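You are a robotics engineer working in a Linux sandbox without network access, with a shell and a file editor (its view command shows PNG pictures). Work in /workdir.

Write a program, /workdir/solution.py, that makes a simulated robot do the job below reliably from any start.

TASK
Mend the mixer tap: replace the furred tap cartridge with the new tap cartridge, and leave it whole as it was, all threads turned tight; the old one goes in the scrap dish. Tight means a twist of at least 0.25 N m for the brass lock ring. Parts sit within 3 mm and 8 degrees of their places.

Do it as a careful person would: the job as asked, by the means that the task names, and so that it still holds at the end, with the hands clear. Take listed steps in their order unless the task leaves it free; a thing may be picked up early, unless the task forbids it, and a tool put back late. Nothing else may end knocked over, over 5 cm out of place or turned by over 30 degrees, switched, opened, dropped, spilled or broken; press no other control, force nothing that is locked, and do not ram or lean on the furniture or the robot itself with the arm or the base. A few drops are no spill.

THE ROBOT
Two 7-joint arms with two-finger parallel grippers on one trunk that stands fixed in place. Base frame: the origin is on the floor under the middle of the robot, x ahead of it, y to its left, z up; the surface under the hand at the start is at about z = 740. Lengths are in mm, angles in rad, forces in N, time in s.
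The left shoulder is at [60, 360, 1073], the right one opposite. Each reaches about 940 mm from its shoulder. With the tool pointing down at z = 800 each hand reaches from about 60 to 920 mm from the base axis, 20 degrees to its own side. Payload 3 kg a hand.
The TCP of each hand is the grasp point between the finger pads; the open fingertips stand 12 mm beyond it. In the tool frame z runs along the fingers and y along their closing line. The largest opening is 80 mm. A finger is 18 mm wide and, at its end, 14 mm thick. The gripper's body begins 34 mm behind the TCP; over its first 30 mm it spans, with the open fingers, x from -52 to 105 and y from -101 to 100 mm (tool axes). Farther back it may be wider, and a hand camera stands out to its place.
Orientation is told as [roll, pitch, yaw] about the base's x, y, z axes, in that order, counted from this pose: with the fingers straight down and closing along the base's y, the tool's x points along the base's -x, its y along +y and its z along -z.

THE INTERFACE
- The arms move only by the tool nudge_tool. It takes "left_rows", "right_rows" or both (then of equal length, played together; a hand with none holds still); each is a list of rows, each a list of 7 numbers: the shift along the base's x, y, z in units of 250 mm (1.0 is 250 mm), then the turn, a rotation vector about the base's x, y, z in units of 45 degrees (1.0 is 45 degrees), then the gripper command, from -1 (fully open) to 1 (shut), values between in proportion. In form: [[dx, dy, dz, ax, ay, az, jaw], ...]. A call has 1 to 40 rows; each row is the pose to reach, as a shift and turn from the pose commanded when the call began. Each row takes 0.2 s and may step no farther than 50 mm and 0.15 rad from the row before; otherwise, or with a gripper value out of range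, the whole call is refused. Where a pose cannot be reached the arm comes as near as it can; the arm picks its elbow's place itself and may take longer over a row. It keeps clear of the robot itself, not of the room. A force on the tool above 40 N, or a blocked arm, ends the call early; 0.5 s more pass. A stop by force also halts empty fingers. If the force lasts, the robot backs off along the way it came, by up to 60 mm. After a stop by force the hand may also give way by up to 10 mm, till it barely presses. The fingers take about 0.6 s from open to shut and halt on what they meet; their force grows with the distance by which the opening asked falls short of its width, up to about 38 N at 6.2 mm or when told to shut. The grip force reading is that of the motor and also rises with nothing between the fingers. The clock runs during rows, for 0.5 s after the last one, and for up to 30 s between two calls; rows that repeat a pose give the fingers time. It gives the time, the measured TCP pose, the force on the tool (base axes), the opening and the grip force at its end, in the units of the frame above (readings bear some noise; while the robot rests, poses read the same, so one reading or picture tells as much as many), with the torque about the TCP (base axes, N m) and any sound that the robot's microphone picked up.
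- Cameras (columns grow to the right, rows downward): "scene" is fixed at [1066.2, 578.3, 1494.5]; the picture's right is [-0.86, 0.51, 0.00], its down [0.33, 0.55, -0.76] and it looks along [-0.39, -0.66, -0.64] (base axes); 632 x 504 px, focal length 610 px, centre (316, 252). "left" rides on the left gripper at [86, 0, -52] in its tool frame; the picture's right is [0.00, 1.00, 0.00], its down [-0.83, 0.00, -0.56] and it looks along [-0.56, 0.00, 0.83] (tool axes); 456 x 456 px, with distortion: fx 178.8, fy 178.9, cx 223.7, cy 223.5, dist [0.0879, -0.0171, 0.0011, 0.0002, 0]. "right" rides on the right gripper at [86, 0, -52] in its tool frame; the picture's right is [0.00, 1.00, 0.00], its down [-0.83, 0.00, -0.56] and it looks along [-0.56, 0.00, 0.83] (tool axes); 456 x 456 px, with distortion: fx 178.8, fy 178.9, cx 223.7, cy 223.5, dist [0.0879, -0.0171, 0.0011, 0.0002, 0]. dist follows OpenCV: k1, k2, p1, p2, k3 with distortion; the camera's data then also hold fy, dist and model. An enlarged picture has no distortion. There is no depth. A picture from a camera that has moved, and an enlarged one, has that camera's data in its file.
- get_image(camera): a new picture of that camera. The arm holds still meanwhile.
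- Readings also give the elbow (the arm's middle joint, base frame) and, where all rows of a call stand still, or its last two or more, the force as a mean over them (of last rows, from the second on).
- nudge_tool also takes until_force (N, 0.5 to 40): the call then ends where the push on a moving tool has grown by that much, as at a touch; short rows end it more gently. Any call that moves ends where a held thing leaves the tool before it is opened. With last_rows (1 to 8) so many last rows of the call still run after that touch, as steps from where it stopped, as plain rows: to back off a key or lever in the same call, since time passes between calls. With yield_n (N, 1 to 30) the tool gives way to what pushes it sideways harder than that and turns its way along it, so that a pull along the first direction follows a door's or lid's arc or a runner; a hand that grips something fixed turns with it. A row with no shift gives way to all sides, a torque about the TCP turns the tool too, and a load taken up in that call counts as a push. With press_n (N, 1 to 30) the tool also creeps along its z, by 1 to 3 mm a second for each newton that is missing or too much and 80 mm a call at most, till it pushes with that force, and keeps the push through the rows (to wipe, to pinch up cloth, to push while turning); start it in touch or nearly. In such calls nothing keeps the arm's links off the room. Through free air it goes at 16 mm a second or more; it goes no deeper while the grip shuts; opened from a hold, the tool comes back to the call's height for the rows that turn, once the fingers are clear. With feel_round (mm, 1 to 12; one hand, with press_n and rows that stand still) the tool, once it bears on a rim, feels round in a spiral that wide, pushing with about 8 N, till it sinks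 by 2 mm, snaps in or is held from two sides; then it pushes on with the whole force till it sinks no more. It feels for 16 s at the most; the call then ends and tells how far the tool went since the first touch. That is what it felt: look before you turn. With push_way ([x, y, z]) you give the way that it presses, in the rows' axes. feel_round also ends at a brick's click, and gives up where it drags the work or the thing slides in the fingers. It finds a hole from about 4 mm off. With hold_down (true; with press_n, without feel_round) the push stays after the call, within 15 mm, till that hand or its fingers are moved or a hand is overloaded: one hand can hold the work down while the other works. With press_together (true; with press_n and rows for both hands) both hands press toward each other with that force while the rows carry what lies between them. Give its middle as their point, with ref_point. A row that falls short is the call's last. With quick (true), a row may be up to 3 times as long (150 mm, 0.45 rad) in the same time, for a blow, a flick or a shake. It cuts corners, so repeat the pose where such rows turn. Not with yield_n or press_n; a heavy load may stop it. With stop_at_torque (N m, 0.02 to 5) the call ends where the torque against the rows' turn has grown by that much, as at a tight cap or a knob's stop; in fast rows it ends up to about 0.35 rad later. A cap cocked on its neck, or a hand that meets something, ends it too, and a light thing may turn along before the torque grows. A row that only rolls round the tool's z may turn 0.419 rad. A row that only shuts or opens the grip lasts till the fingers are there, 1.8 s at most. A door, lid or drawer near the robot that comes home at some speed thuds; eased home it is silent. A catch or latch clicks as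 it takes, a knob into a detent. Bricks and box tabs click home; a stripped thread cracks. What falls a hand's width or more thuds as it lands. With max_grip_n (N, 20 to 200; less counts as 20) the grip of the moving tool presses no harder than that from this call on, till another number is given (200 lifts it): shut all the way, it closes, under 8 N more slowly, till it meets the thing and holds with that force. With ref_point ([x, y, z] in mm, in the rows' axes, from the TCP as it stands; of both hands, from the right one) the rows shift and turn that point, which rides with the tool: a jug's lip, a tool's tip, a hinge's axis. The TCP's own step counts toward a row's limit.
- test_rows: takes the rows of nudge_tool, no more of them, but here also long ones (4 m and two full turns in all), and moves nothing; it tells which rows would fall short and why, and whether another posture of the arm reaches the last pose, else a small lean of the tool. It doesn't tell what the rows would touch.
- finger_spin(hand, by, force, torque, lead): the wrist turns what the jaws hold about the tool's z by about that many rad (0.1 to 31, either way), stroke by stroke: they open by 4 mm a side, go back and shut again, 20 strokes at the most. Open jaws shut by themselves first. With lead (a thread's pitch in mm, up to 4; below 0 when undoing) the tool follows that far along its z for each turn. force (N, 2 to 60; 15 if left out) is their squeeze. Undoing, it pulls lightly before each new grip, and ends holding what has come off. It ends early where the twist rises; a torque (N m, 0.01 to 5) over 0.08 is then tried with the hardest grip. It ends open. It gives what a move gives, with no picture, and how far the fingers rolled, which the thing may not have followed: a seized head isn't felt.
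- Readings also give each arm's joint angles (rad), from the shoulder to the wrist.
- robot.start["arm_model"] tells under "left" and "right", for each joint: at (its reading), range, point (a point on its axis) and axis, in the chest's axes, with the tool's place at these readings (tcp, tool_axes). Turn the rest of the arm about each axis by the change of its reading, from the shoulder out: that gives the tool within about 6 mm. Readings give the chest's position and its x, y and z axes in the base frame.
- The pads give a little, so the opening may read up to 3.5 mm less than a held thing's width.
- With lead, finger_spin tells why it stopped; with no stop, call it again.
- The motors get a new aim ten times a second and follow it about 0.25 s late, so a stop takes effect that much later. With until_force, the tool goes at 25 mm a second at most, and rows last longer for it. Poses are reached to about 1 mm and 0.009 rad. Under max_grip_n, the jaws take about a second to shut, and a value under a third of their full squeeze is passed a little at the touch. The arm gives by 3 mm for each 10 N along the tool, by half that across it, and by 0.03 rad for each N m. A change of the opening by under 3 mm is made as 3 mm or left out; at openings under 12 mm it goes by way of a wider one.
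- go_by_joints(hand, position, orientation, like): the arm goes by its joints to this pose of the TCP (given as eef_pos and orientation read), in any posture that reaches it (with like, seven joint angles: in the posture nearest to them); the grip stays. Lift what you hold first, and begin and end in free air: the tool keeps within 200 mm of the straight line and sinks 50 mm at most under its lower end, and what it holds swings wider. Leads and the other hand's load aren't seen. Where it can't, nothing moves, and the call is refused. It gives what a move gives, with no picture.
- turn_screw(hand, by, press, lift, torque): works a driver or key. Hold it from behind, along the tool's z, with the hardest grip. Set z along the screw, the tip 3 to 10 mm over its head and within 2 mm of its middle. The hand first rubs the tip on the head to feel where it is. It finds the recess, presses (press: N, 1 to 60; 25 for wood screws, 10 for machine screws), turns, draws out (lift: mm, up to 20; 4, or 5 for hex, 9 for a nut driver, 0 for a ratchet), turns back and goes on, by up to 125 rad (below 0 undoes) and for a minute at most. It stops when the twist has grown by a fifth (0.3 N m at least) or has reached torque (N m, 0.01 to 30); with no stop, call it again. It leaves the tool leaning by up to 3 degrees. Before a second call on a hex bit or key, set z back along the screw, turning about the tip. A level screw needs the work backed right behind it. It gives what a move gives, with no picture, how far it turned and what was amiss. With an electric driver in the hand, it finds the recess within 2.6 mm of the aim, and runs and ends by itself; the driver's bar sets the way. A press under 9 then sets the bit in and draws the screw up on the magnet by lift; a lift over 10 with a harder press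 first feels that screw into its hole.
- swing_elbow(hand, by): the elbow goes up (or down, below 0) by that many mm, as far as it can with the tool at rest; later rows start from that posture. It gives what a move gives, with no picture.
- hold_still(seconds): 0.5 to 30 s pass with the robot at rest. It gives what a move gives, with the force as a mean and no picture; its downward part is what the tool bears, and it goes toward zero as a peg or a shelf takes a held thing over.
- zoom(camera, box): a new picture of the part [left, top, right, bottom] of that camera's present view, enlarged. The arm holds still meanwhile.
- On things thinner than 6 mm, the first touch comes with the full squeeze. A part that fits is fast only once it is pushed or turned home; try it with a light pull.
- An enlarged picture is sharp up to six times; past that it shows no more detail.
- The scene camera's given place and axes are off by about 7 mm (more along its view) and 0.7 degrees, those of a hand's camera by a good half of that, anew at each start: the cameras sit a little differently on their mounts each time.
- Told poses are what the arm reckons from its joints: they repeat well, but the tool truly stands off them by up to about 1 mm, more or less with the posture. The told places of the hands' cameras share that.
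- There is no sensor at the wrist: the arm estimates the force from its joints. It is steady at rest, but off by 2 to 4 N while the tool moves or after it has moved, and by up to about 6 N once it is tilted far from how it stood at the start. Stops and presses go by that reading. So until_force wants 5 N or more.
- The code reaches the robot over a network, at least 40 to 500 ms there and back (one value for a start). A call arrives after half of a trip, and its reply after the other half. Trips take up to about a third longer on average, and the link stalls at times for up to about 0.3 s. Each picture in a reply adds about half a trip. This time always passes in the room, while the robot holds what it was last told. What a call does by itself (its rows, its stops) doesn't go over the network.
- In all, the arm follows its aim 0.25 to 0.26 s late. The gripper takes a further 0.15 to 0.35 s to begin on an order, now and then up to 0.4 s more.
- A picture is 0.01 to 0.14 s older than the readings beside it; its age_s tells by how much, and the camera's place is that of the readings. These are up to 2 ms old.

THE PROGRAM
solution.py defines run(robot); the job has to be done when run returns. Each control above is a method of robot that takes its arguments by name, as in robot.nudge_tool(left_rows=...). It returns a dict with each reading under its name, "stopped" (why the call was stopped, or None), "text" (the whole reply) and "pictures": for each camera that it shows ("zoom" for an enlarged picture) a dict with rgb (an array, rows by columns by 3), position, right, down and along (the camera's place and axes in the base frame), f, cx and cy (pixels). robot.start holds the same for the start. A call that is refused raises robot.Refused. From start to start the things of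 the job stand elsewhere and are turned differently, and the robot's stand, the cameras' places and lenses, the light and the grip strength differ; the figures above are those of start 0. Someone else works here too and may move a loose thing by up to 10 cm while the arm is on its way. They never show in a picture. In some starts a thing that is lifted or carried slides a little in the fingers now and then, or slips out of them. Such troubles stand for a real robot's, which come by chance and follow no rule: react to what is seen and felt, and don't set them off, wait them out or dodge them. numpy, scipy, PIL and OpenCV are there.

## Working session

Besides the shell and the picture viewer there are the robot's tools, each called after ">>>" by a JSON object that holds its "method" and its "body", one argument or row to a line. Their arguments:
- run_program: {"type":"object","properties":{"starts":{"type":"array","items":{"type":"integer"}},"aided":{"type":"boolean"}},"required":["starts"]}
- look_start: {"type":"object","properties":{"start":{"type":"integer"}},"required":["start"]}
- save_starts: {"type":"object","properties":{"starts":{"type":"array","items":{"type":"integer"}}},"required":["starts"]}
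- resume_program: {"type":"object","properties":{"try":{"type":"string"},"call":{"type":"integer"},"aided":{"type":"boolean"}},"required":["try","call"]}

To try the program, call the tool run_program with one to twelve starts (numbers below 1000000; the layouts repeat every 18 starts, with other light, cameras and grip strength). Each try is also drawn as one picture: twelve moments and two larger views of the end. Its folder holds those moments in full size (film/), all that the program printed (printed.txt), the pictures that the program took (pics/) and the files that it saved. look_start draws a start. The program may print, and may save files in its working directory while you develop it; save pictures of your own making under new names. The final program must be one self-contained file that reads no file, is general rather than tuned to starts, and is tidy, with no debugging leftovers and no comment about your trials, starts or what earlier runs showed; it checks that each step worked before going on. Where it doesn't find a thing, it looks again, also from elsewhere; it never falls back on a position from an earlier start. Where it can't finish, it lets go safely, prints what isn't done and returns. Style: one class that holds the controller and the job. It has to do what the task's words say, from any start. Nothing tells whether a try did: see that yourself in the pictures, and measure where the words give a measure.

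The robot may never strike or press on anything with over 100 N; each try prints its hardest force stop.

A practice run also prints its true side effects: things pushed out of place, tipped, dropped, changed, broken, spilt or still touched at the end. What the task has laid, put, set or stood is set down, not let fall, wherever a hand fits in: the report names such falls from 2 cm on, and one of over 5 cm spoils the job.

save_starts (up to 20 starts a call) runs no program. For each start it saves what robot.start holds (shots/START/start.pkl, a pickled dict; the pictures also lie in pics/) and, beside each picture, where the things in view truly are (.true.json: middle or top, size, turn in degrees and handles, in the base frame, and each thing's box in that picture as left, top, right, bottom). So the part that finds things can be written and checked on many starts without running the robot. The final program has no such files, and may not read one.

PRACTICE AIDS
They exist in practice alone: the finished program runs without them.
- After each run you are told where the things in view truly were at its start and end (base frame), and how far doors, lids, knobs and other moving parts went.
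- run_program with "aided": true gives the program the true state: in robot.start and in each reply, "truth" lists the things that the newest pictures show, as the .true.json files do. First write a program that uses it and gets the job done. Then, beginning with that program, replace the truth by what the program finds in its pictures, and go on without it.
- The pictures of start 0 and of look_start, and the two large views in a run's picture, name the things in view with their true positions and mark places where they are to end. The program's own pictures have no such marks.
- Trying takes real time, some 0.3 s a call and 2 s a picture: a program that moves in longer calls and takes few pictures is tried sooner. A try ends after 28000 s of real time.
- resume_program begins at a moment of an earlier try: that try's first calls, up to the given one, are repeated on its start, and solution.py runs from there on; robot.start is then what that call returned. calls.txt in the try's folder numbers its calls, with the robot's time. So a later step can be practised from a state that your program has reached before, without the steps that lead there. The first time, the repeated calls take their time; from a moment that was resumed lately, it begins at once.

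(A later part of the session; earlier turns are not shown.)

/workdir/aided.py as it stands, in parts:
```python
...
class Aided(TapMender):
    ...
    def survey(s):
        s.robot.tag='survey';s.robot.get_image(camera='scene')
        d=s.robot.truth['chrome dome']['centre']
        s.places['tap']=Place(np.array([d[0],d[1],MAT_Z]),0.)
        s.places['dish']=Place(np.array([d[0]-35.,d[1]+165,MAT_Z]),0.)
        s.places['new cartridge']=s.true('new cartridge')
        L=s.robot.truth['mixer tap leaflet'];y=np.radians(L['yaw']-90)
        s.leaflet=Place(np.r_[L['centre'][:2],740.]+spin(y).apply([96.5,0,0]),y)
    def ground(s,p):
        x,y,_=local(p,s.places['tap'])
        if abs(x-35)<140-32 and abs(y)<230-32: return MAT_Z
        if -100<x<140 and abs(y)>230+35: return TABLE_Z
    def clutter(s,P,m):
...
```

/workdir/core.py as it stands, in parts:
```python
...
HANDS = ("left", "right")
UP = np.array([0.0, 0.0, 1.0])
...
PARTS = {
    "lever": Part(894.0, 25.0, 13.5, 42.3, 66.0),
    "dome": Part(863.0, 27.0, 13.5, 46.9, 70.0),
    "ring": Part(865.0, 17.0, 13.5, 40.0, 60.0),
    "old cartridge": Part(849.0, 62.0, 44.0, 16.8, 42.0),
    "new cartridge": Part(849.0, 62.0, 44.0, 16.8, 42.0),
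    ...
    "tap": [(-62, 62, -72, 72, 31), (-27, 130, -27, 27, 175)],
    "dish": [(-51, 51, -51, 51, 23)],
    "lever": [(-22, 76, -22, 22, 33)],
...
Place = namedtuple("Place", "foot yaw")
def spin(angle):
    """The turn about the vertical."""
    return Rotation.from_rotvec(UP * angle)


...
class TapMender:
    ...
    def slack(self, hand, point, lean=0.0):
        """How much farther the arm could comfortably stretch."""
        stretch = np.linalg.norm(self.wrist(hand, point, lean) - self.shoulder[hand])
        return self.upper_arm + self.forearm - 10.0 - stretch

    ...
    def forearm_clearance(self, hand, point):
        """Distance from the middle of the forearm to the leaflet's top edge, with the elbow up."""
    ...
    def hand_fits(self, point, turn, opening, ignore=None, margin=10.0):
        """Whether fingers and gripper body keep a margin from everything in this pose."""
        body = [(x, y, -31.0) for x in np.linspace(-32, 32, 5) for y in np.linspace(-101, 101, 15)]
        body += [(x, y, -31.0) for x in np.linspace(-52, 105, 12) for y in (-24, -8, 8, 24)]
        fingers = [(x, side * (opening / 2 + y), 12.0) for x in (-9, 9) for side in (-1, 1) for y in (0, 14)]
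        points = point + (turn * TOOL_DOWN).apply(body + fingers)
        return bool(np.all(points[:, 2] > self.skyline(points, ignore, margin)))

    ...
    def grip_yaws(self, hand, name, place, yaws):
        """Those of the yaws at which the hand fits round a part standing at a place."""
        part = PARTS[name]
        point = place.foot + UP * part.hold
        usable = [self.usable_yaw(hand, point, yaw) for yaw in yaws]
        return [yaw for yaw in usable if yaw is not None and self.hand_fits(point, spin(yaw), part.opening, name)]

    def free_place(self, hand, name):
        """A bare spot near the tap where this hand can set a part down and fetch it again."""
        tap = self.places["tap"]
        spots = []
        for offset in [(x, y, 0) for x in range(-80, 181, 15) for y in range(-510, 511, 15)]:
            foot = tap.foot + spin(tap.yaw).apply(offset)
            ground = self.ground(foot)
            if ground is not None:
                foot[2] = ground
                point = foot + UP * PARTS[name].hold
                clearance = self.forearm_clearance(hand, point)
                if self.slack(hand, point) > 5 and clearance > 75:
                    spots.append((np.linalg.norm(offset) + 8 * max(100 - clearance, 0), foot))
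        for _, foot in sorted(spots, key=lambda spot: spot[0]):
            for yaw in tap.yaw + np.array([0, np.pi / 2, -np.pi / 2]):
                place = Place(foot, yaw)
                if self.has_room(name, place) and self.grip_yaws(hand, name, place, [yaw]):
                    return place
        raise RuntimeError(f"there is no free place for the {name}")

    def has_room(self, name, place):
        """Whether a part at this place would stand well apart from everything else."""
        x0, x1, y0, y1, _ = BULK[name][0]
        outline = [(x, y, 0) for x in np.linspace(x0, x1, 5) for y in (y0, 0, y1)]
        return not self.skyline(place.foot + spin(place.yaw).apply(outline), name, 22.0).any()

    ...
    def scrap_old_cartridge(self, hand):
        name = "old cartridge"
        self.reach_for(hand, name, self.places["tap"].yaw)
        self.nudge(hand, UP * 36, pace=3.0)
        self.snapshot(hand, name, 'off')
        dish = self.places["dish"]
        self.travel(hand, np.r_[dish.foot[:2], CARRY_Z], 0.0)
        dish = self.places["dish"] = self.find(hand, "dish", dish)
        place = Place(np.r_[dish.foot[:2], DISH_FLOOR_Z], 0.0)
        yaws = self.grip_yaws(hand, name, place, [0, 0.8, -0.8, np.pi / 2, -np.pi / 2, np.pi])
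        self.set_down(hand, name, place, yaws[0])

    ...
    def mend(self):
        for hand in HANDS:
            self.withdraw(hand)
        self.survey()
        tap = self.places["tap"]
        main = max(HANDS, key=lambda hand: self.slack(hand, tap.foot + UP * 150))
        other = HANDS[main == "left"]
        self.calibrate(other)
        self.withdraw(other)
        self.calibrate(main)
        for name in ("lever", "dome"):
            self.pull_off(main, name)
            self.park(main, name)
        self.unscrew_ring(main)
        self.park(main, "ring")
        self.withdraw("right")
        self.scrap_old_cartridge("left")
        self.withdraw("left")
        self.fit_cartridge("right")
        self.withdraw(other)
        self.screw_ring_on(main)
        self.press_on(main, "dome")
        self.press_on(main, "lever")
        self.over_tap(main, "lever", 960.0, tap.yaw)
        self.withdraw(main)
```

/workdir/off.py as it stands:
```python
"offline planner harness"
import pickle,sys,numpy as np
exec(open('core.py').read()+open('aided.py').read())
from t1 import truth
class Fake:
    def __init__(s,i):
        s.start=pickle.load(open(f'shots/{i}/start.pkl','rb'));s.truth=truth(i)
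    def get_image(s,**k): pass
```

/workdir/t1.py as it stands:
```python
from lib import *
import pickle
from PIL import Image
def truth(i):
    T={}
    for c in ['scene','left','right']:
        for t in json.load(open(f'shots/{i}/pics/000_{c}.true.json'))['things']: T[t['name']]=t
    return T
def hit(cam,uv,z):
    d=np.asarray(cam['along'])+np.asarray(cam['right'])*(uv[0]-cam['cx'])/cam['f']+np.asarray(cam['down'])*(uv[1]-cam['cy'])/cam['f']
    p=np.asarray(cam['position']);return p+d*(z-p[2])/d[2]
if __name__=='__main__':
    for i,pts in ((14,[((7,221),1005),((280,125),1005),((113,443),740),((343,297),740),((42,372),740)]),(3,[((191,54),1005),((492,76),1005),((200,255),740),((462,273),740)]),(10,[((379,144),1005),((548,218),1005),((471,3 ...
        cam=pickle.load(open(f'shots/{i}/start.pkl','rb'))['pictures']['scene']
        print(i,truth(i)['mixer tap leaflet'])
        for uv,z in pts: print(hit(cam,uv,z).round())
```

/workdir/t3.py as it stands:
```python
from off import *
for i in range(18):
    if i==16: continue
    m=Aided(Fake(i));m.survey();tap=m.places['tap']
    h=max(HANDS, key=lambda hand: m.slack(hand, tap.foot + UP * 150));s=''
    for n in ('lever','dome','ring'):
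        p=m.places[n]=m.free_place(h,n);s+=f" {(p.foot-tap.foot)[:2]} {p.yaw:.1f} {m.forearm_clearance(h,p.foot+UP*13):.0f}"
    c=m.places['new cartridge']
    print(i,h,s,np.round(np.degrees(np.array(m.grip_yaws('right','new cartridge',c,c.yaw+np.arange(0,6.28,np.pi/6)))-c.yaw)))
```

```bash
cd /workdir; python3 - <<'E'
s=open('core.py').read()
def rep(a,b,n=1):
    global s
    assert s.count(a)>=1,a
    s=s.replace(a,b)
rep('''main = max(HANDS, key=lambda hand: self.slack(hand, tap.foot + UP * 150))''','''main = "left" if self.slack("left", tap.foot + UP * 180) >= 0 else "right"''')
rep('''"dish": [(-51, 51, -51, 51, 23)],''','''"dish": [(-51, 51, -51, 51, 23), (-20, 20, -20, 20, 68)],''')
rep("name, 22.0).any()","name, 18.0).any()")
rep('''        yaws = self.grip_yaws(hand, name, place, [0, 0.8, -0.8, np.pi / 2, -np.pi / 2, np.pi])
''','''        yaws = [yaw for yaw in (0, 0.8, -0.8, np.pi / 2, -np.pi / 2)
                if self.hand_fits(place.foot + UP * PARTS[name].hold, spin(yaw), PARTS[name].opening, "dish")]
''')
open('core.py','w').write(s)
E
cat core.py aided.py > solution.py; sed -i 's/h=max(HANDS.*;s=/h="left" if m.slack("left", tap.foot + UP * 180) >= 0 else "right";s=/' t3.py
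time python3 t3.py
```

```text
0 left  [ -5. 315.] 0.0 104 [-80. 330.] 0.0 99 [ -5. 390.] 1.6 146 [150. 180.]
1 left  [ -5. 315.] 0.0 100 [-80. 345.] 0.0 103 [ -5. 390.] 1.6 138 [  -0.   30. -210. -120.  -30.]
2 left  [115. 135.] -1.6 165 [ -5. 270.] -1.6 159 [ 70. 270.] 0.0 187 [  0.  30.  60.  90. 120. 150. 180. 210. 240.]
3 left  [ 40. 270.] 0.0 148 [-50. 270.] -1.6 124 [ -5. 345.] 0.0 182 [ 60.  90. 120. 150. 180. 210. 240. 270. 300. 330.]
4 left  [100. 195.] -1.6 95 [ -5. 270.] -1.6 126 [ 85. 285.] -1.6 133 [ -0.  30.  60.  90. 120. 150. 180. -60. -30.]
5 left  [115. 135.] -1.6 126 [ -5. 270.] -1.6 123 [ 70. 270.] 0.0 141 [   0.   60. -180. -120.  -90.  -60.  -30.]
6 left  [ 25. 285.] 1.6 101 [-50. 300.] 0.0 100 [-50. 375.] 1.6 144 [  0.  30.  60.  90. 120. 150. -90. -60. -30.]
7 left  [ 25. 270.] 1.6 121 [100. 195.] 1.6 93 [-65. 285.] -1.6 103 [  0.  30.  60.  90. 120. 150. 180. 210. 240. -30.]
8 left  [115. 135.] -1.6 166 [ -5. 270.] -1.6 188 [ 70. 270.] 0.0 215 [180. 210.]
9 left  [100. 195.] -1.6 97 [ -5. 270.] -1.6 128 [ 85. 285.] -1.6 136 [120. 150.]
10 left  [ 40. 270.] 0.0 141 [-50. 285.] -1.6 125 [ 10. 345.] 1.6 176 [  0.  30.  60.  90. 120. 150. 180. 210. -30.]
11 left  [115. 135.] -1.6 124 [ -5. 270.] -1.6 127 [ 70. 270.] 0.0 145 [  0.  30.  60.  90. 120. 150. 180. -90. -60. -30.]
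Traceback (most recent call last):
  File "/workdir/t3.py", line 7, in <module>
    p=m.places[n]=m.free_place(h,n);s+=f" {(p.foot-tap.foot)[:2]} {p.yaw:.1f} {m.forearm_clearance(h,p.foot+UP*13):.0f}"
                  ~~~~~~~~~~~~^^^^^
  File "<string>", line 308, in free_place
RuntimeError: there is no free place for the ring

real	0m9.226s
user	0m8.542s
sys	0m0.152s
```

```bash
cd /workdir; sed -i 's/for x in range(-80, 181, 15)/for x in range(-200, 181, 15)/' core.py; sed -i 's/if -100<x<140 and abs(y)>230+35/if -210<x<140 and abs(y)>230+32/' aided.py; cat core.py aided.py > solution.py; cat > t4.py <<'E'
from off import *
m=Aided(Fake(12));m.survey();h='right';tap=m.places['tap']
for n in ('lever','dome','ring'):
  for y in range(-120,-345,-15):
    row=''
    for x in range(-200,81,15):
        foot=tap.foot+[x,y,0];g=m.ground(foot)
        if g is None: row+='   .';continue
        foot[2]=g;p=foot+UP*13.5
        if m.slack(h,p)<5: row+='   r';continue
        ok=[k for k,yaw in enumerate((0,1.57,-1.57,3.14)) if m.has_room(n,Place(foot,yaw)) and m.grip_yaws(h,n,Place(foot,yaw),[yaw])]
        row+='%3d%s'%(m.forearm_clearance(h,p),'ABCD'[ok[0]] if ok else ' ')
    if row.strip(' .'): print(y,row)
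  p=m.places[n]=m.free_place(h,n);print(n,(p.foot-tap.foot)[:2],p.yaw)
E
python3 t4.py
```

```text
-120    .   .   .   .   .   .   .   .   . 60  65  69  71  73  72  68  60    r   r
-135    .   .   .   .   .   .   .   .   . 60  66  70  73  75  74  72  66    r   r
-150    .   .   .   .   .   .   .   .   . 63  68  73  77A 78A 78A 77A 72A 64A   r
-165    .   .   .   .   .   .   .   .   . 66  71  77  81A 83A 83A 82A 79A 71A   r
-180    .   .   .   .   .   .   .   .   . 71  76  82  85  88  89  88D 85A 79A   r
-195    .   .   .   .   .   .   .   .   . 77  83  88  91  94  95  95D 92B 87A   r
-270 106 103 101 101 102 104 106 110 113 117 120 123 125 127 127 127 125 122    r
-285 117 114 113 113 114 116 117 121 123 126 129 132 134 135 136 135 134 130    r
-300 129 126 125 125 125 127 129 131 134 136 139 141 143 144 144 144 142 138    r
-315 140 138 137 136 137 138 140 142 144 146 149 151 152 153 153 152 150 146    r
-330 152 150 149 148 149 149 151 153 155 157 159 160 161 162 162 160 158 154    r
lever [  40. -195.] 1.5707963267948966
-120    .   .   .   .   .   .   .   .   . 60  65  69  71  73  72  68  60    r   r
-135    .   .   .   .   .   .   .   .   . 60  66  70  73  75  74  72  66    r   r
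-150    .   .   .   .   .   .   .   .   . 63  68  73  77  78  78  77  72  64    r
-165    .   .   .   .   .   .   .   .   . 66  71  77  81  83  83  82  79  71    r
-180    .   .   .   .   .   .   .   .   . 71  76  82  85  88  89  88  85  79    r
-195    .   .   .   .   .   .   .   .   . 77  83  88  91  94  95  95  92  87    r
-270 106 103 101 101 102 104 106 110 113 117 120 123 125 127 127 127 125 122    r
-285 117 114 113 113 114 116 117 121 123 126 129 132C134 135 136 135 134 130    r
-300 129C126C125C125C125 127 129 131 134 136 139 141C143C144 144 144 142 138    r
-315 140 138 137 136 137 138 140 142 144 146 149 151 152 153 153 152 150 146    r
-330 152 150 149 148 149 149 151 153 155 157 159 160 161 162 162 160 158 154    r
dome [ -35. -285.] -1.5707963267948966
-120    .   .   .   .   .   .   .   .   . 60  65  69  71  73  72  68  60    r   r
-135    .   .   .   .   .   .   .   .   . 60  66  70  73  75  74  72  66    r   r
-150    .   .   .   .   .   .   .   .   . 63  68  73  77  78  78  77  72  64    r
-165    .   .   .   .   .   .   .   .   . 66  71  77  81  83  83  82  79  71    r
-180    .   .   .   .   .   .   .   .   . 71  76  82  85  88  89  88  85  79    r
-195    .   .   .   .   .   .   .   .   . 77  83  88  91  94  95  95  92  87    r
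-270 106 103 101 101 102 104 106 110 113 117 120 123 125 127 127 127 125 122    r
-285 117 114 113 113 114 116 117 121 123 126 129 132 134 135 136 135 134 130    r
-300 129C126C125C125C125 127 129 131 134 136 139 141 143 144 144 144 142 138    r
-315 140 138 137 136 137 138 140 142 144 146 149 151 152 153 153 152 150 146    r
-330 152 150 149 148 149 149 151 153 155 157 159 160 161 162 162 160 158 154    r
ring [-155. -300.] -1.5707963267948966
```

>>> {"method": "run_program", "body": {
  "starts": [101,102,103,104,105,109,110,115],
  "aided": true
}}

```text
start 101: the program ran to its end; ended at 238 s after 149 calls; force stops 0; side effects: mixer board is still touched; picture: runs/018_start101/film.png
truly, at the start (base frame, mm): new tap cartridge middle [688.0, -101.0, 783.0], turned 18.0 degrees; chrome dome middle [674.0, 90.0, 877.0], turned 90.0 degrees; tap lever middle [701.0, 90.0, 910.0], turned 90.0 degrees; mixer scrap top [639.0, 255.0, 756.0], turned 90.0 degrees; scrap dish middle [639.0, 255.0, 763.0], turned 90.0 degrees; teal t-shirt middle [593.0, -378.0, 776.0], its own corners (two of the hem, then the upper outer ends) [[589.0, -299.0, 745.0], [597.0, -371.0, 745.0], [495.0, -427.0, 745.0], [670.0, -323.0, 745.0]], the middle of its top edge [570.0, -462.0, 749.0], 21% lying open; mixer tap leaflet middle [456.0, 86.0, 873.0], turned 90.0 degrees; ironing tray middle [584.0, -375.0, 755.0], turned 180.0 degrees; mixer tap body middle [702.0, 90.0, 813.0], turned 90.0 degrees
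truly, at the end (base frame, mm): new tap cartridge middle [673.0, 90.0, 880.0], turned 89.0 degrees; brass lock ring middle [744.0, 360.0, 748.0], turned 48.0 degrees; chrome dome middle [669.0, 360.0, 753.0], turned 0.0 degrees; tap lever middle [789.0, 197.0, 768.0], turned 0.0 degrees; furred tap cartridge middle [639.0, 255.0, 787.0], turned 90.0 degrees; mixer scrap top [639.0, 255.0, 756.0], turned 90.0 degrees; scrap dish middle [639.0, 255.0, 763.0], turned 90.0 degrees; tap mending board middle [709.0, 90.0, 746.0], turned 90.0 degrees; mixer tap body middle [700.0, 90.0, 813.0], turned 90.0 degrees; teal t-shirt middle [593.0, -378.0, 776.0], its own corners (two of the hem, then the upper outer ends) [[589.0, -299.0, 745.0], [597.0, -371.0, 745.0], [495.0, -427.0, 745.0], [670.0, -323.0, 745.0]], the middle of its top edge [570.0, -462.0, 749.0], 21% lying open; ironing tray middle [584.0, -375.0, 755.0], turned 180.0 degrees; mixer tap leaflet middle [456.0, 86.0, 873.0], turned 90.0 degrees
TAP MOVED [-1.4  0. ] 90.0
TAP MOVED [-1.4  0. ] 90.0
FAIL the fingers met something at the ring 148
time 237.7 calls 149

start 102: the program ran to its end; ended at 221 s after 151 calls; force stops 0; side effects: none; picture: runs/018_start102/film.png
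truly, at the start (base frame, mm): new tap cartridge middle [683.0, -282.0, 783.0], turned -44.0 degrees; chrome dome middle [774.0, -60.0, 877.0], turned 90.0 degrees; tap lever middle [801.0, -60.0, 910.0], turned 90.0 degrees; mixer scrap top [739.0, 105.0, 756.0], turned 90.0 degrees; mixer tap leaflet middle [554.0, -25.0, 873.0], turned 90.0 degrees; teal t-shirt middle [693.0, -528.0, 776.0], its own corners (two of the hem, then the upper outer ends) [[689.0, -449.0, 745.0], [697.0, -521.0, 745.0], [595.0, -577.0, 745.0], [770.0, -473.0, 745.0]], the middle of its top edge [670.0, -612.0, 749.0], 21% lying open; ironing tray middle [684.0, -525.0, 755.0], turned 180.0 degrees; scrap dish middle [739.0, 105.0, 763.0], turned 90.0 degrees; mixer tap body middle [801.0, -60.0, 813.0], turned 90.0 degrees
truly, at the end (base frame, mm): new tap cartridge middle [774.0, -60.0, 880.0], turned -90.0 degrees; brass lock ring middle [619.0, -360.0, 748.0], turned 180.0 degrees; chrome dome middle [739.0, -345.0, 753.0], turned 0.0 degrees; tap lever middle [814.0, -228.0, 768.0], turned -180.0 degrees; furred tap cartridge middle [729.0, 107.0, 787.0], turned 91.0 degrees; mixer scrap top [739.0, 105.0, 756.0], turned 90.0 degrees; ironing tray middle [684.0, -525.0, 755.0], turned 180.0 degrees; teal t-shirt middle [693.0, -528.0, 776.0], its own corners (two of the hem, then the upper outer ends) [[689.0, -449.0, 745.0], [697.0, -521.0, 745.0], [595.0, -577.0, 745.0], [770.0, -473.0, 745.0]], the middle of its top edge [670.0, -612.0, 749.0], 21% lying open; mixer tap body middle [801.0, -60.0, 813.0], turned 90.0 degrees; mixer tap leaflet middle [547.0, -18.0, 873.0], turned 88.0 degrees; tap mending board middle [809.0, -60.0, 746.0], turned 90.0 degrees
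off old cartridge [ 0.  -0.5] 4.8 tilt 3 w 16.8 call 107 | down old cartridge [-3.2  1.6] 3.5 tilt 9 w 16.8 call 112 | FAIL the fingers met something at the ring 150
time 220.6 calls 151

start 103: the program ran to its end; ended at 197 s after 147 calls; force stops 0; side effects: mixer board is still touched; picture: runs/018_start103/film.png
truly, at the start (base frame, mm): new tap cartridge middle [575.0, -132.0, 783.0], turned -152.0 degrees; chrome dome middle [674.0, -10.0, 877.0], turned 90.0 degrees; tap lever middle [701.0, -10.0, 910.0], turned 90.0 degrees; mixer scrap top [639.0, 155.0, 756.0], turned 90.0 degrees; mixer tap leaflet middle [440.0, 12.0, 873.0], turned 91.0 degrees; scrap dish middle [639.0, 155.0, 763.0], turned 90.0 degrees; mixer tap body middle [701.0, -10.0, 813.0], turned 90.0 degrees; teal t-shirt middle [593.0, -478.0, 776.0], its own corners (two of the hem, then the upper outer ends) [[589.0, -399.0, 745.0], [597.0, -471.0, 745.0], [495.0, -527.0, 745.0], [670.0, -423.0, 745.0]], the middle of its top edge [570.0, -562.0, 749.0], 21% lying open; ironing tray middle [584.0, -475.0, 755.0], turned 180.0 degrees
truly, at the end (base frame, mm): new tap cartridge middle [671.0, -9.0, 880.0], turned 90.0 degrees; brass lock ring middle [744.0, 260.0, 748.0], turned 56.0 degrees; chrome dome middle [669.0, 260.0, 753.0], turned 0.0 degrees; tap lever middle [789.0, 99.0, 768.0], turned 0.0 degrees; furred tap cartridge middle [639.0, 155.0, 787.0], turned 90.0 degrees; mixer scrap top [639.0, 155.0, 756.0], turned 90.0 degrees; scrap dish middle [639.0, 155.0, 763.0], turned 90.0 degrees; tap mending board middle [709.0, -10.0, 746.0], turned 90.0 degrees; mixer tap body middle [699.0, -9.0, 813.0], turned 90.0 degrees; teal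 t-shirt middle [593.0, -478.0, 776.0], its own corners (two of the hem, then the upper outer ends) [[589.0, -399.0, 745.0], [597.0, -471.0, 745.0], [495.0, -527.0, 745.0], [670.0, -423.0, 745.0]], the middle of its top edge [570.0, -562.0, 749.0], 21% lying open; ironing tray middle [584.0, -475.0, 755.0], turned 180.0 degrees; mixer tap leaflet middle [440.0, 12.0, 873.0], turned 91.0 degrees
TAP MOVED [-1.4  0. ] 90.0
TAP MOVED [-2.4  1. ] 90.0
FAIL the fingers met something at the ring 146
time 196.6 calls 147

start 104: the program ran to its end; ended at 453 s after 327 calls; force stops 1, the hardest at 40 N; side effects: mixer board is still touched; picture: runs/018_start104/film.png
truly, at the start (base frame, mm): new tap cartridge middle [653.0, -169.0, 783.0], turned -85.0 degrees; chrome dome middle [724.0, -60.0, 877.0], turned 90.0 degrees; tap lever middle [751.0, -60.0, 910.0], turned 90.0 degrees; mixer scrap top [689.0, 105.0, 756.0], turned 90.0 degrees; mixer tap leaflet middle [492.0, -85.0, 873.0], turned 87.0 degrees; mixer tap body middle [751.0, -60.0, 813.0], turned 90.0 degrees; scrap dish middle [689.0, 105.0, 763.0], turned 90.0 degrees; tap mending board middle [759.0, -60.0, 746.0], turned 90.0 degrees
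truly, at the end (base frame, mm): new tap cartridge middle [722.0, -58.0, 880.0], turned -92.0 degrees; chrome dome middle [722.0, -58.0, 877.0], turned 90.0 degrees; tap lever middle [790.0, 211.0, 756.0], turned 90.0 degrees; furred tap cartridge middle [689.0, 106.0, 787.0], turned 89.0 degrees; mixer scrap top [689.0, 105.0, 756.0], turned 90.0 degrees; scrap dish middle [689.0, 105.0, 763.0], turned 90.0 degrees; tap mending board middle [759.0, -60.0, 746.0], turned 90.0 degrees; mixer tap body middle [749.0, -59.0, 813.0], turned 88.0 degrees; teal t-shirt middle [643.0, -528.0, 776.0], its own corners (two of the hem, then the upper outer ends) [[639.0, -449.0, 745.0], [647.0, -521.0, 745.0], [545.0, -577.0, 745.0], [720.0, -473.0, 745.0]], the middle of its top edge [620.0, -612.0, 749.0], 21% lying open; ironing tray middle [634.0, -525.0, 755.0], turned 180.0 degrees; mixer tap leaflet middle [482.0, -104.0, 873.0], turned 90.0 degrees
off lever [-0.1  1.6] -0.5 tilt 0 w 42.0 call 37 | TAP MOVED [-1.4  0. ] 90.0
down ring [0.5 1.7] 0.1 tilt 0 w 39.8 call 90 | off old cartridge [0.4 1.6] 0.1 tilt 1 w 16.4 call 101 | TAP MOVED [-1.4  1.5] 89.0
TAP MOVED [0.  1.5] 89.0
on ring [0.5 2.5] 0.2 tilt 0 w 39.8 call 152 | turned 16.14 twist -0.04 | turned 18.32 twist 0.36 | turned 18.34 twist 0.05 | turned 18.36 twist 0.18 | turned 18.37 twist 0.19 | turned 18.39 twist 0.24 | turned 18.41 twist -0.04 | turned 18.42 twist 0.2 | turned 18.44 twist 0.66 | dome pressed [723.1 -58.3 902.6] True | FAIL the fingers met something at the lever 326
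time 452.4 calls 327

start 105: the program ran to its end; ended at 146 s after 107 calls; force stops 0; side effects: mixer old is still touched; picture: runs/018_start105/film.png
truly, at the start (base frame, mm): new tap cartridge middle [524.0, -205.0, 783.0], turned 44.0 degrees; chrome dome middle [624.0, -10.0, 877.0], turned 90.0 degrees; tap lever middle [651.0, -10.0, 910.0], turned 90.0 degrees; mixer scrap top [589.0, 155.0, 756.0], turned 90.0 degrees; scrap dish middle [589.0, 155.0, 763.0], turned 90.0 degrees; teal t-shirt middle [543.0, -478.0, 776.0], its own corners (two of the hem, then the upper outer ends) [[539.0, -399.0, 745.0], [547.0, -471.0, 745.0], [445.0, -527.0, 745.0], [620.0, -423.0, 745.0]], the middle of its top edge [520.0, -562.0, 749.0], 21% lying open; mixer tap body middle [651.0, -10.0, 813.0], turned 90.0 degrees; ironing tray middle [534.0, -475.0, 755.0], turned 180.0 degrees; mixer tap leaflet middle [394.0, -10.0, 873.0], turned 90.0 degrees; tap mending board middle [659.0, -10.0, 746.0], turned 90.0 degrees
truly, at the end (base frame, mm): new tap cartridge middle [524.0, -205.0, 783.0], turned 44.0 degrees; brass lock ring middle [694.0, 260.0, 748.0], turned 57.0 degrees; chrome dome middle [619.0, 259.0, 753.0], turned 0.0 degrees; tap lever middle [739.0, 98.0, 768.0], turned 0.0 degrees; furred tap cartridge middle [588.0, 155.0, 794.0], turned 90.0 degrees; mixer scrap top [589.0, 155.0, 756.0], turned 90.0 degrees; scrap dish middle [589.0, 155.0, 763.0], turned 90.0 degrees; mixer tap body middle [650.0, -10.0, 813.0], turned 90.0 degrees; tap mending board middle [659.0, -10.0, 746.0], turned 90.0 degrees; mixer tap leaflet middle [394.0, -10.0, 873.0], turned 90.0 degrees; teal t-shirt middle [543.0, -478.0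, 776.0], its own corners (two of the hem, then the upper outer ends) [[539.0, -399.0, 745.0], [547.0, -471.0, 745.0], [445.0, -527.0, 745.0], [620.0, -423.0, 745.0]], the middle of its top edge [520.0, -562.0, 749.0], 21% lying open; ironing tray middle [534.0, -475.0, 755.0], turned 180.0 degrees
TAP MOVED [-1.4  0. ] 90.0
down dome [ 0.1 -1.6] 0.4 tilt 0 w 46.9 call 57 | off old cartridge [ 0.6 -0.9] 12.5 tilt 1 w 7.1 call 101 | down old cartridge [-1.1 -0.6] 14.7 tilt 0 w 7.1 call 106 | FAIL the old cartridge slipped out 106
time 145.7 calls 107

start 109: the program ran to its end; ended at 397 s after 231 calls; force stops 0; side effects: none; picture: runs/018_start109/film.png
truly, at the start (base frame, mm): new tap cartridge middle [688.0, -104.0, 783.0], turned 159.0 degrees; chrome dome middle [774.0, 40.0, 877.0], turned 90.0 degrees; tap lever middle [801.0, 40.0, 910.0], turned 90.0 degrees; mixer scrap top [739.0, 205.0, 756.0], turned 90.0 degrees; mixer tap leaflet middle [539.0, 77.0, 873.0], turned 87.0 degrees; teal t-shirt middle [693.0, -428.0, 776.0], its own corners (two of the hem, then the upper outer ends) [[689.0, -349.0, 745.0], [697.0, -421.0, 745.0], [595.0, -477.0, 745.0], [770.0, -373.0, 745.0]], the middle of its top edge [670.0, -512.0, 749.0], 21% lying open; ironing tray middle [684.0, -425.0, 755.0], turned 180.0 degrees; scrap dish middle [739.0, 205.0, 763.0], turned 90.0 degrees
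truly, at the end (base frame, mm): new tap cartridge middle [774.0, 40.0, 880.0], turned 90.0 degrees; chrome dome middle [774.0, 40.0, 877.0], turned 90.0 degrees; tap lever middle [800.0, 40.0, 910.0], turned 90.0 degrees; furred tap cartridge middle [739.0, 205.0, 787.0], turned 82.0 degrees; mixer scrap top [739.0, 205.0, 756.0], turned 90.0 degrees; teal t-shirt middle [693.0, -428.0, 776.0], its own corners (two of the hem, then the upper outer ends) [[689.0, -349.0, 745.0], [697.0, -421.0, 745.0], [595.0, -477.0, 745.0], [770.0, -373.0, 745.0]], the middle of its top edge [670.0, -512.0, 749.0], 21% lying open; ironing tray middle [684.0, -425.0, 755.0], turned 180.0 degrees
TAP MOVED [-1.4  0. ] 90.0
on new cartridge [1.7 1. ] 2.0 tilt 7 w 16.8 call 128 | in new cartridge [0.2 1.3] 0.7 tilt 3 w 16.8 call 133 | turned 18.92 twist 0.69 | dome pressed [774.7  39.9 902.8] True | lever pressed [774.3  40.7 932. ] True | time 397.1 calls 231

start 110: the program ran to its end; ended at 209 s after 147 calls; force stops 0; side effects: mixer board is still touched; picture: runs/018_start110/film.png
truly, at the start (base frame, mm): new tap cartridge middle [629.0, -156.0, 783.0], turned -60.0 degrees; chrome dome middle [624.0, 40.0, 877.0], turned 90.0 degrees; tap lever middle [651.0, 40.0, 910.0], turned 90.0 degrees; mixer scrap top [589.0, 205.0, 756.0], turned 90.0 degrees; scrap dish middle [589.0, 205.0, 763.0], turned 90.0 degrees; mixer tap body middle [652.0, 40.0, 813.0], turned 90.0 degrees; teal t-shirt middle [543.0, -428.0, 776.0], its own corners (two of the hem, then the upper outer ends) [[539.0, -349.0, 745.0], [547.0, -421.0, 745.0], [445.0, -477.0, 745.0], [620.0, -373.0, 745.0]], the middle of its top edge [520.0, -512.0, 749.0], 21%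 lying open; tap mending board middle [659.0, 40.0, 746.0], turned 90.0 degrees; mixer tap leaflet middle [390.0, 24.0, 873.0], turned 88.0 degrees; ironing tray middle [534.0, -425.0, 755.0], turned 180.0 degrees
truly, at the end (base frame, mm): new tap cartridge middle [621.0, 41.0, 880.0], turned -89.0 degrees; brass lock ring middle [692.0, 309.0, 748.0], turned 53.0 degrees; chrome dome middle [618.0, 310.0, 753.0], turned 0.0 degrees; tap lever middle [739.0, 147.0, 768.0], turned 0.0 degrees; furred tap cartridge middle [589.0, 205.0, 787.0], turned 90.0 degrees; mixer scrap top [589.0, 205.0, 756.0], turned 90.0 degrees; scrap dish middle [589.0, 205.0, 763.0], turned 90.0 degrees; tap mending board middle [659.0, 40.0, 746.0], turned 90.0 degrees; mixer tap body middle [649.0, 40.0, 813.0], turned 90.0 degrees; teal t-shirt middle [543.0, -428.0, 776.0], its own corners (two of the hem, then the upper outer ends) [[539.0, -349.0, 745.0], [547.0, -421.0, 745.0], [445.0, -477.0, 745.0], [620.0, -373.0, 745.0]], the middle of its top edge [520.0, -512.0, 749.0], 21% lying open; ironing tray middle [534.0, -425.0, 755.0], turned 180.0 degrees; mixer tap leaflet middle [390.0, 24.0, 873.0], turned 88.0 degrees
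TAP MOVED [-1.4  0. ] 90.0
TAP MOVED [-2.4  0. ] 90.0
FAIL the fingers met something at the ring 146
time 209.0 calls 147

start 115: the program ran to its end; ended at 402 s after 243 calls; force stops 0; side effects: none; picture: runs/018_start115/film.png
truly, at the start (base frame, mm): new tap cartridge middle [648.0, -97.0, 783.0], turned -43.0 degrees; chrome dome middle [724.0, 90.0, 877.0], turned 90.0 degrees; tap lever middle [751.0, 90.0, 910.0], turned 90.0 degrees; mixer scrap top [689.0, 255.0, 756.0], turned 90.0 degrees; mixer tap leaflet middle [491.0, 83.0, 873.0], turned 87.0 degrees; mixer tap body middle [752.0, 90.0, 813.0], turned 90.0 degrees; teal t-shirt middle [643.0, -378.0, 776.0], its own corners (two of the hem, then the upper outer ends) [[639.0, -299.0, 745.0], [647.0, -371.0, 745.0], [545.0, -427.0, 745.0], [720.0, -323.0, 745.0]], the middle of its top edge [620.0, -462.0, 749.0], 21% lying open; scrap dish middle [689.0, 255.0, 763.0], turned 90.0 degrees; ironing tray middle [634.0, -375.0, 755.0], turned 180.0 degrees
truly, at the end (base frame, mm): new tap cartridge middle [724.0, 89.0, 880.0], turned -90.0 degrees; chrome dome middle [724.0, 89.0, 877.0], turned 89.0 degrees; tap lever middle [751.0, 89.0, 910.0], turned 89.0 degrees; furred tap cartridge middle [690.0, 253.0, 787.0], turned 90.0 degrees; mixer scrap top [689.0, 254.0, 756.0], turned 90.0 degrees; teal t-shirt middle [643.0, -378.0, 776.0], its own corners (two of the hem, then the upper outer ends) [[639.0, -299.0, 745.0], [647.0, -371.0, 745.0], [545.0, -427.0, 745.0], [720.0, -323.0, 745.0]], the middle of its top edge [620.0, -462.0, 749.0], 21% lying open; ironing tray middle [634.0, -375.0, 755.0], turned 180.0 degrees
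down ring [-0.1 -1.7] 1.6 tilt 0 w 39.9 call 91 | on new cartridge [0.2 0.5] 1.0 tilt 3 w 16.6 call 127 | on ring [-0.7 -2.8] -0.3 tilt 0 w 40.0 call 152 | turned 23.83 twist 0.78 | dome pressed [725.3  90.4 902.5] True | on lever [ 1. -2.] -0.3 tilt 0 w 42.1 call 230 | lever pressed [724.2  89.8 931.7] True | time 402.1 calls 243
```

```bash
cd /workdir; cat > tv.py <<'E'
"print when things not in hand changed place"
import json,sys,numpy as np
for d in sys.argv[1:]:
    M=json.load(open(f'runs/{d}/meta.json'));last={};out=[]
    for m in M:
        for t in m['truth'] or []:
            if t['name'] in('mixer tap body','mixer tap leaflet','scrap dish'):
                v=np.r_[t['centre'],t['yaw']]
                if t['name'] in last and np.abs(v-last[t['name']][0]).max()>1.1-0.2*(t['name']!='mixer tap body'):
                    out.append(f"{t['name'][-7:]} {last[t['name']][1]}-{m['n']} {m['tag']} {(v-last[t['name']][0]).astype(int).tolist()}");last[t['name']]=(v,m['n'])
                last[t['name']]=(last.get(t['name'],(v,))[0],m['n'])
    print(d,out)
E
python3 tv.py 018_start{101,102,103,104,105,109,110,115}; grep -h -o "\['[^]]*\(leant\|reach\|heard\|block\|limit\)[^]]*\]" runs/018*/log.txt | cut -c1-200 | sed 's/[0-9]\+/N/g' | sort | uniq -c
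cat > lv.sh <<'E'
#!/bin/bash
# lv.sh run from to
grep -v '^      ' runs/$1/log.txt | awk -v a=$2 -v b=$3 '$1>=a && $1<=b' | grep -v -E 'zoom|get_image' | sed -E -e 's/^([0-9]+) [0-9.]+ ([a-z_]+\/)*([a-z_]+\/[a-z_]+) /\1 \3 /' -e 's/stopped in row ([0-9]+) \([a-z]+ hand\): /STOP\1 /' -e "s/the force on the tool changed by as much.*/touch/" -e 's/, /,/g' | cut -c1-${4:-230}
E
chmod +x lv.sh; ./lv.sh 018_start102 100 113; ./lv.sh 018_start102 143 150
```

```text
018_start101 ['ap body 31-37 hand lever off [-2, 0, 0, 0]']
018_start102 ['leaflet 86-91 hand ring down [-2, 4, 0, -1]', 'leaflet 91-102 tap old cartridge [0, 3, 0, 0]', 'leaflet 145-151 find ring [-5, 0, 0, -1]']
018_start103 ['ap body 96-101 hand old cartridge off [-2, 1, 0, 0]']
018_start104 ['leaflet 86-90 hand ring down [-1, -2, 0, 0]', 'leaflet 90-96 tap old cartridge [0, -1, 0, 1]', 'leaflet 133-142 find ring [-6, -8, 0, 1]', 'leaflet 143-148 hand ring up [-3, -8, 0, 1]', 'ap body 152-299 find dome [-2, 1, 0, -2]']
018_start105 []
018_start109 ['ap body 97-102 hand old cartridge off [-2, 0, 0, 0]']
018_start110 ['ap body 47-53 hand dome off [-2, 0, 0, 0]']
018_start115 ['ap dish 206-219 find lever [0, -1, 0, 0]']
     16 ['heard: pop']
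      3 ['heard: snap', "stopped in row N (left hand): the force on the tool changed by as much as was asked; the commanded pose now lies on the row's line, as far along as t"]
      1 ['heard: snap', "stopped in row N (left hand): the force on the tool changed by as much as was asked; the commanded pose now lies on the row's line, as far along as th"]
      1 ['heard: snap', 'stops so far: N, the hardest at N N', "stopped in row N (left hand): the force on the tool changed by as much as was asked; the commanded pose now lies on the row's line, as far alo
      1 ['stops so far: N, the hardest at N N', 'stopped in row N (right hand): the force on the tool passed its limit at N N (the readings are from after the stop); the commanded pose is now the me']
      1 ['the left forearm leant on something, up to N N', "stopped in row N (left hand): the force on the tool changed by as much as was asked; the commanded pose now lies on the row's line, as far along as 
      2 ['the left forearm leant on something, up to N N', 'stops so far: N, the hardest at N N']
      4 ['the right forearm leant on something, up to N N', 'stops so far: N', 'stopped in row N (right hand): the arm was blocked; the commanded pose is now the measured one']
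100 go/move l 1 [0.7,0.4,-2.6] 0.0  -> [774.6,-59.8,952.3] [-0.092,-0.151,0.004] F [-0.9,1.2,0.8] Tz -0.02 w 42.0 g 0.1 el 1164.0 
101 go/move l 1 [-0.6,-0.2,2.7] 0.0  -> [774.1,-59.9,954.9] [-0.086,-0.159,0.012] F [-0.3,1.0,0.2] Tz -0.01 w 42.0 g 0.0 el 1166.0 
103 reach_for/move l 1 [0.0,0.0,-37.0] -0.0  -> [773.6,-60.3,918.0] [-0.086,-0.145,0.012] F [-0.5,-0.8,0.8] Tz -0.1 w 42.0 g 0.1 el 1153.0 
104 reach_for/lower l 5 [-0.0,-0.0,-25.0] 0.0 {'until_force': 6.0} -> [773.8,-59.5,892.8] [-0.086,-0.146,0.012] F [-0.5,0.3,1.0] Tz 0.08 w 42.0 g 0.0 el 1143.2 
105 grip/jaws l 1 [0.0,0.0,0.0] 0.0  -> [773.6,-58.9,895.0] [-0.082,-0.145,0.012] F [-4.4,3.7,3.8] Tz 0.0 w 16.8 g 34.2 el 1143.9 
106 168.9 scrap_old_cartridge l 12 [0.0,0.0,36.0] 0.0  -> [774.0,-59.5,931.8] [-0.086,-0.147,0.013] F [-0.3,0.6,1.8] Tz 0.01 w 16.8 g 33.8 el 1155.9 
108 go/move l 1 [0.0,0.5,36.0] 0.01  -> [773.8,-58.7,964.8] [-0.089,-0.152,0.023] F [-0.3,0.8,0.3] Tz -0.02 w 16.8 g 34.1 el 1169.1 
109 go/move l 5 [-35.0,164.5,0.0] -0.01  -> [738.7,105.1,964.6] [0.004,-0.002,0.002] F [0.8,0.7,0.4] Tz -0.05 w 16.8 g 34.3 el 1272.9 
111 go/move l 4 [0.0,0.0,-143.0] 0.0  -> [739.2,104.4,822.5] [0.005,-0.003,0.002] F [0.8,0.5,1.4] Tz -0.13 w 16.8 g 33.9 el 1217.1 
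113 set_down/lower l 5 [-0.0,-0.0,-25.0] 0.0 {'until_force': 6.0} -> [739.9,105.1,802.1] [0.005,-0.002,0.002] F [-0.4,1.6,1.8] Tz -0.01 w 16.8 g 34.0 el 1205.0 ["STOP5 touch
143 go/move r 5 [0.0,0.0,-163.0] 0.0  -> [618.9,-359.3,800.8] [-0.007,0.002,-1.567] F [-0.5,1.5,-0.7] Tz -0.01 w 59.9 g 0.1 el 1306.2 
146 go/move r 1 [0.2,-0.2,-23.5] -0.0  -> [618.6,-359.3,778.1] [-0.007,0.002,-1.567] F [0.5,1.7,-1.4] Tz -0.11 w 59.9 g 0.2 el 1292.9 
147 fetch/lower r 5 [-0.0,-0.0,-25.0] 0.0 {'until_force': 6.0} -> [619.0,-359.8,773.9] [-0.007,0.0,-1.567] F [-1.1,1.2,-1.6] Tz -0.02 w 59.9 g 0.1 el 1290.3 ['the right forearm leant on something,up to 10 N','stops so far: 1','STO
148 fetch/lower r 5 [-0.0,-0.0,-20.4] 0.0 {'until_force': 6.0} -> [619.5,-359.6,765.4] [-0.007,0.002,-1.567] F [-2.0,1.8,-0.4] Tz -0.01 w 59.9 g 0.0 el 1285.1 ['the right forearm leant on something,up to 17 N','stops so far: 2','S
149 fetch/lower r 3 [-0.0,-0.0,-11.9] 0.0 {'until_force': 6.0} -> [619.6,-359.9,762.5] [-0.007,0.0,-1.567] F [-1.4,1.9,-1.4] Tz -0.04 w 59.9 g 0.1 el 1282.9 ['the right forearm leant on something,up to 11 N','stops so far: 3','STO
150 fetch/lower r 2 [-0.0,-0.0,-9.0] 0.0 {'until_force': 6.0} -> [620.4,-360.3,757.5] [-0.007,0.0,-1.567] F [-1.1,1.0,-1.4] Tz -0.04 w 59.9 g 0.0 el 1280.1 ['the right forearm leant on something,up to 19 N','stops so far: 4','STOP
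```

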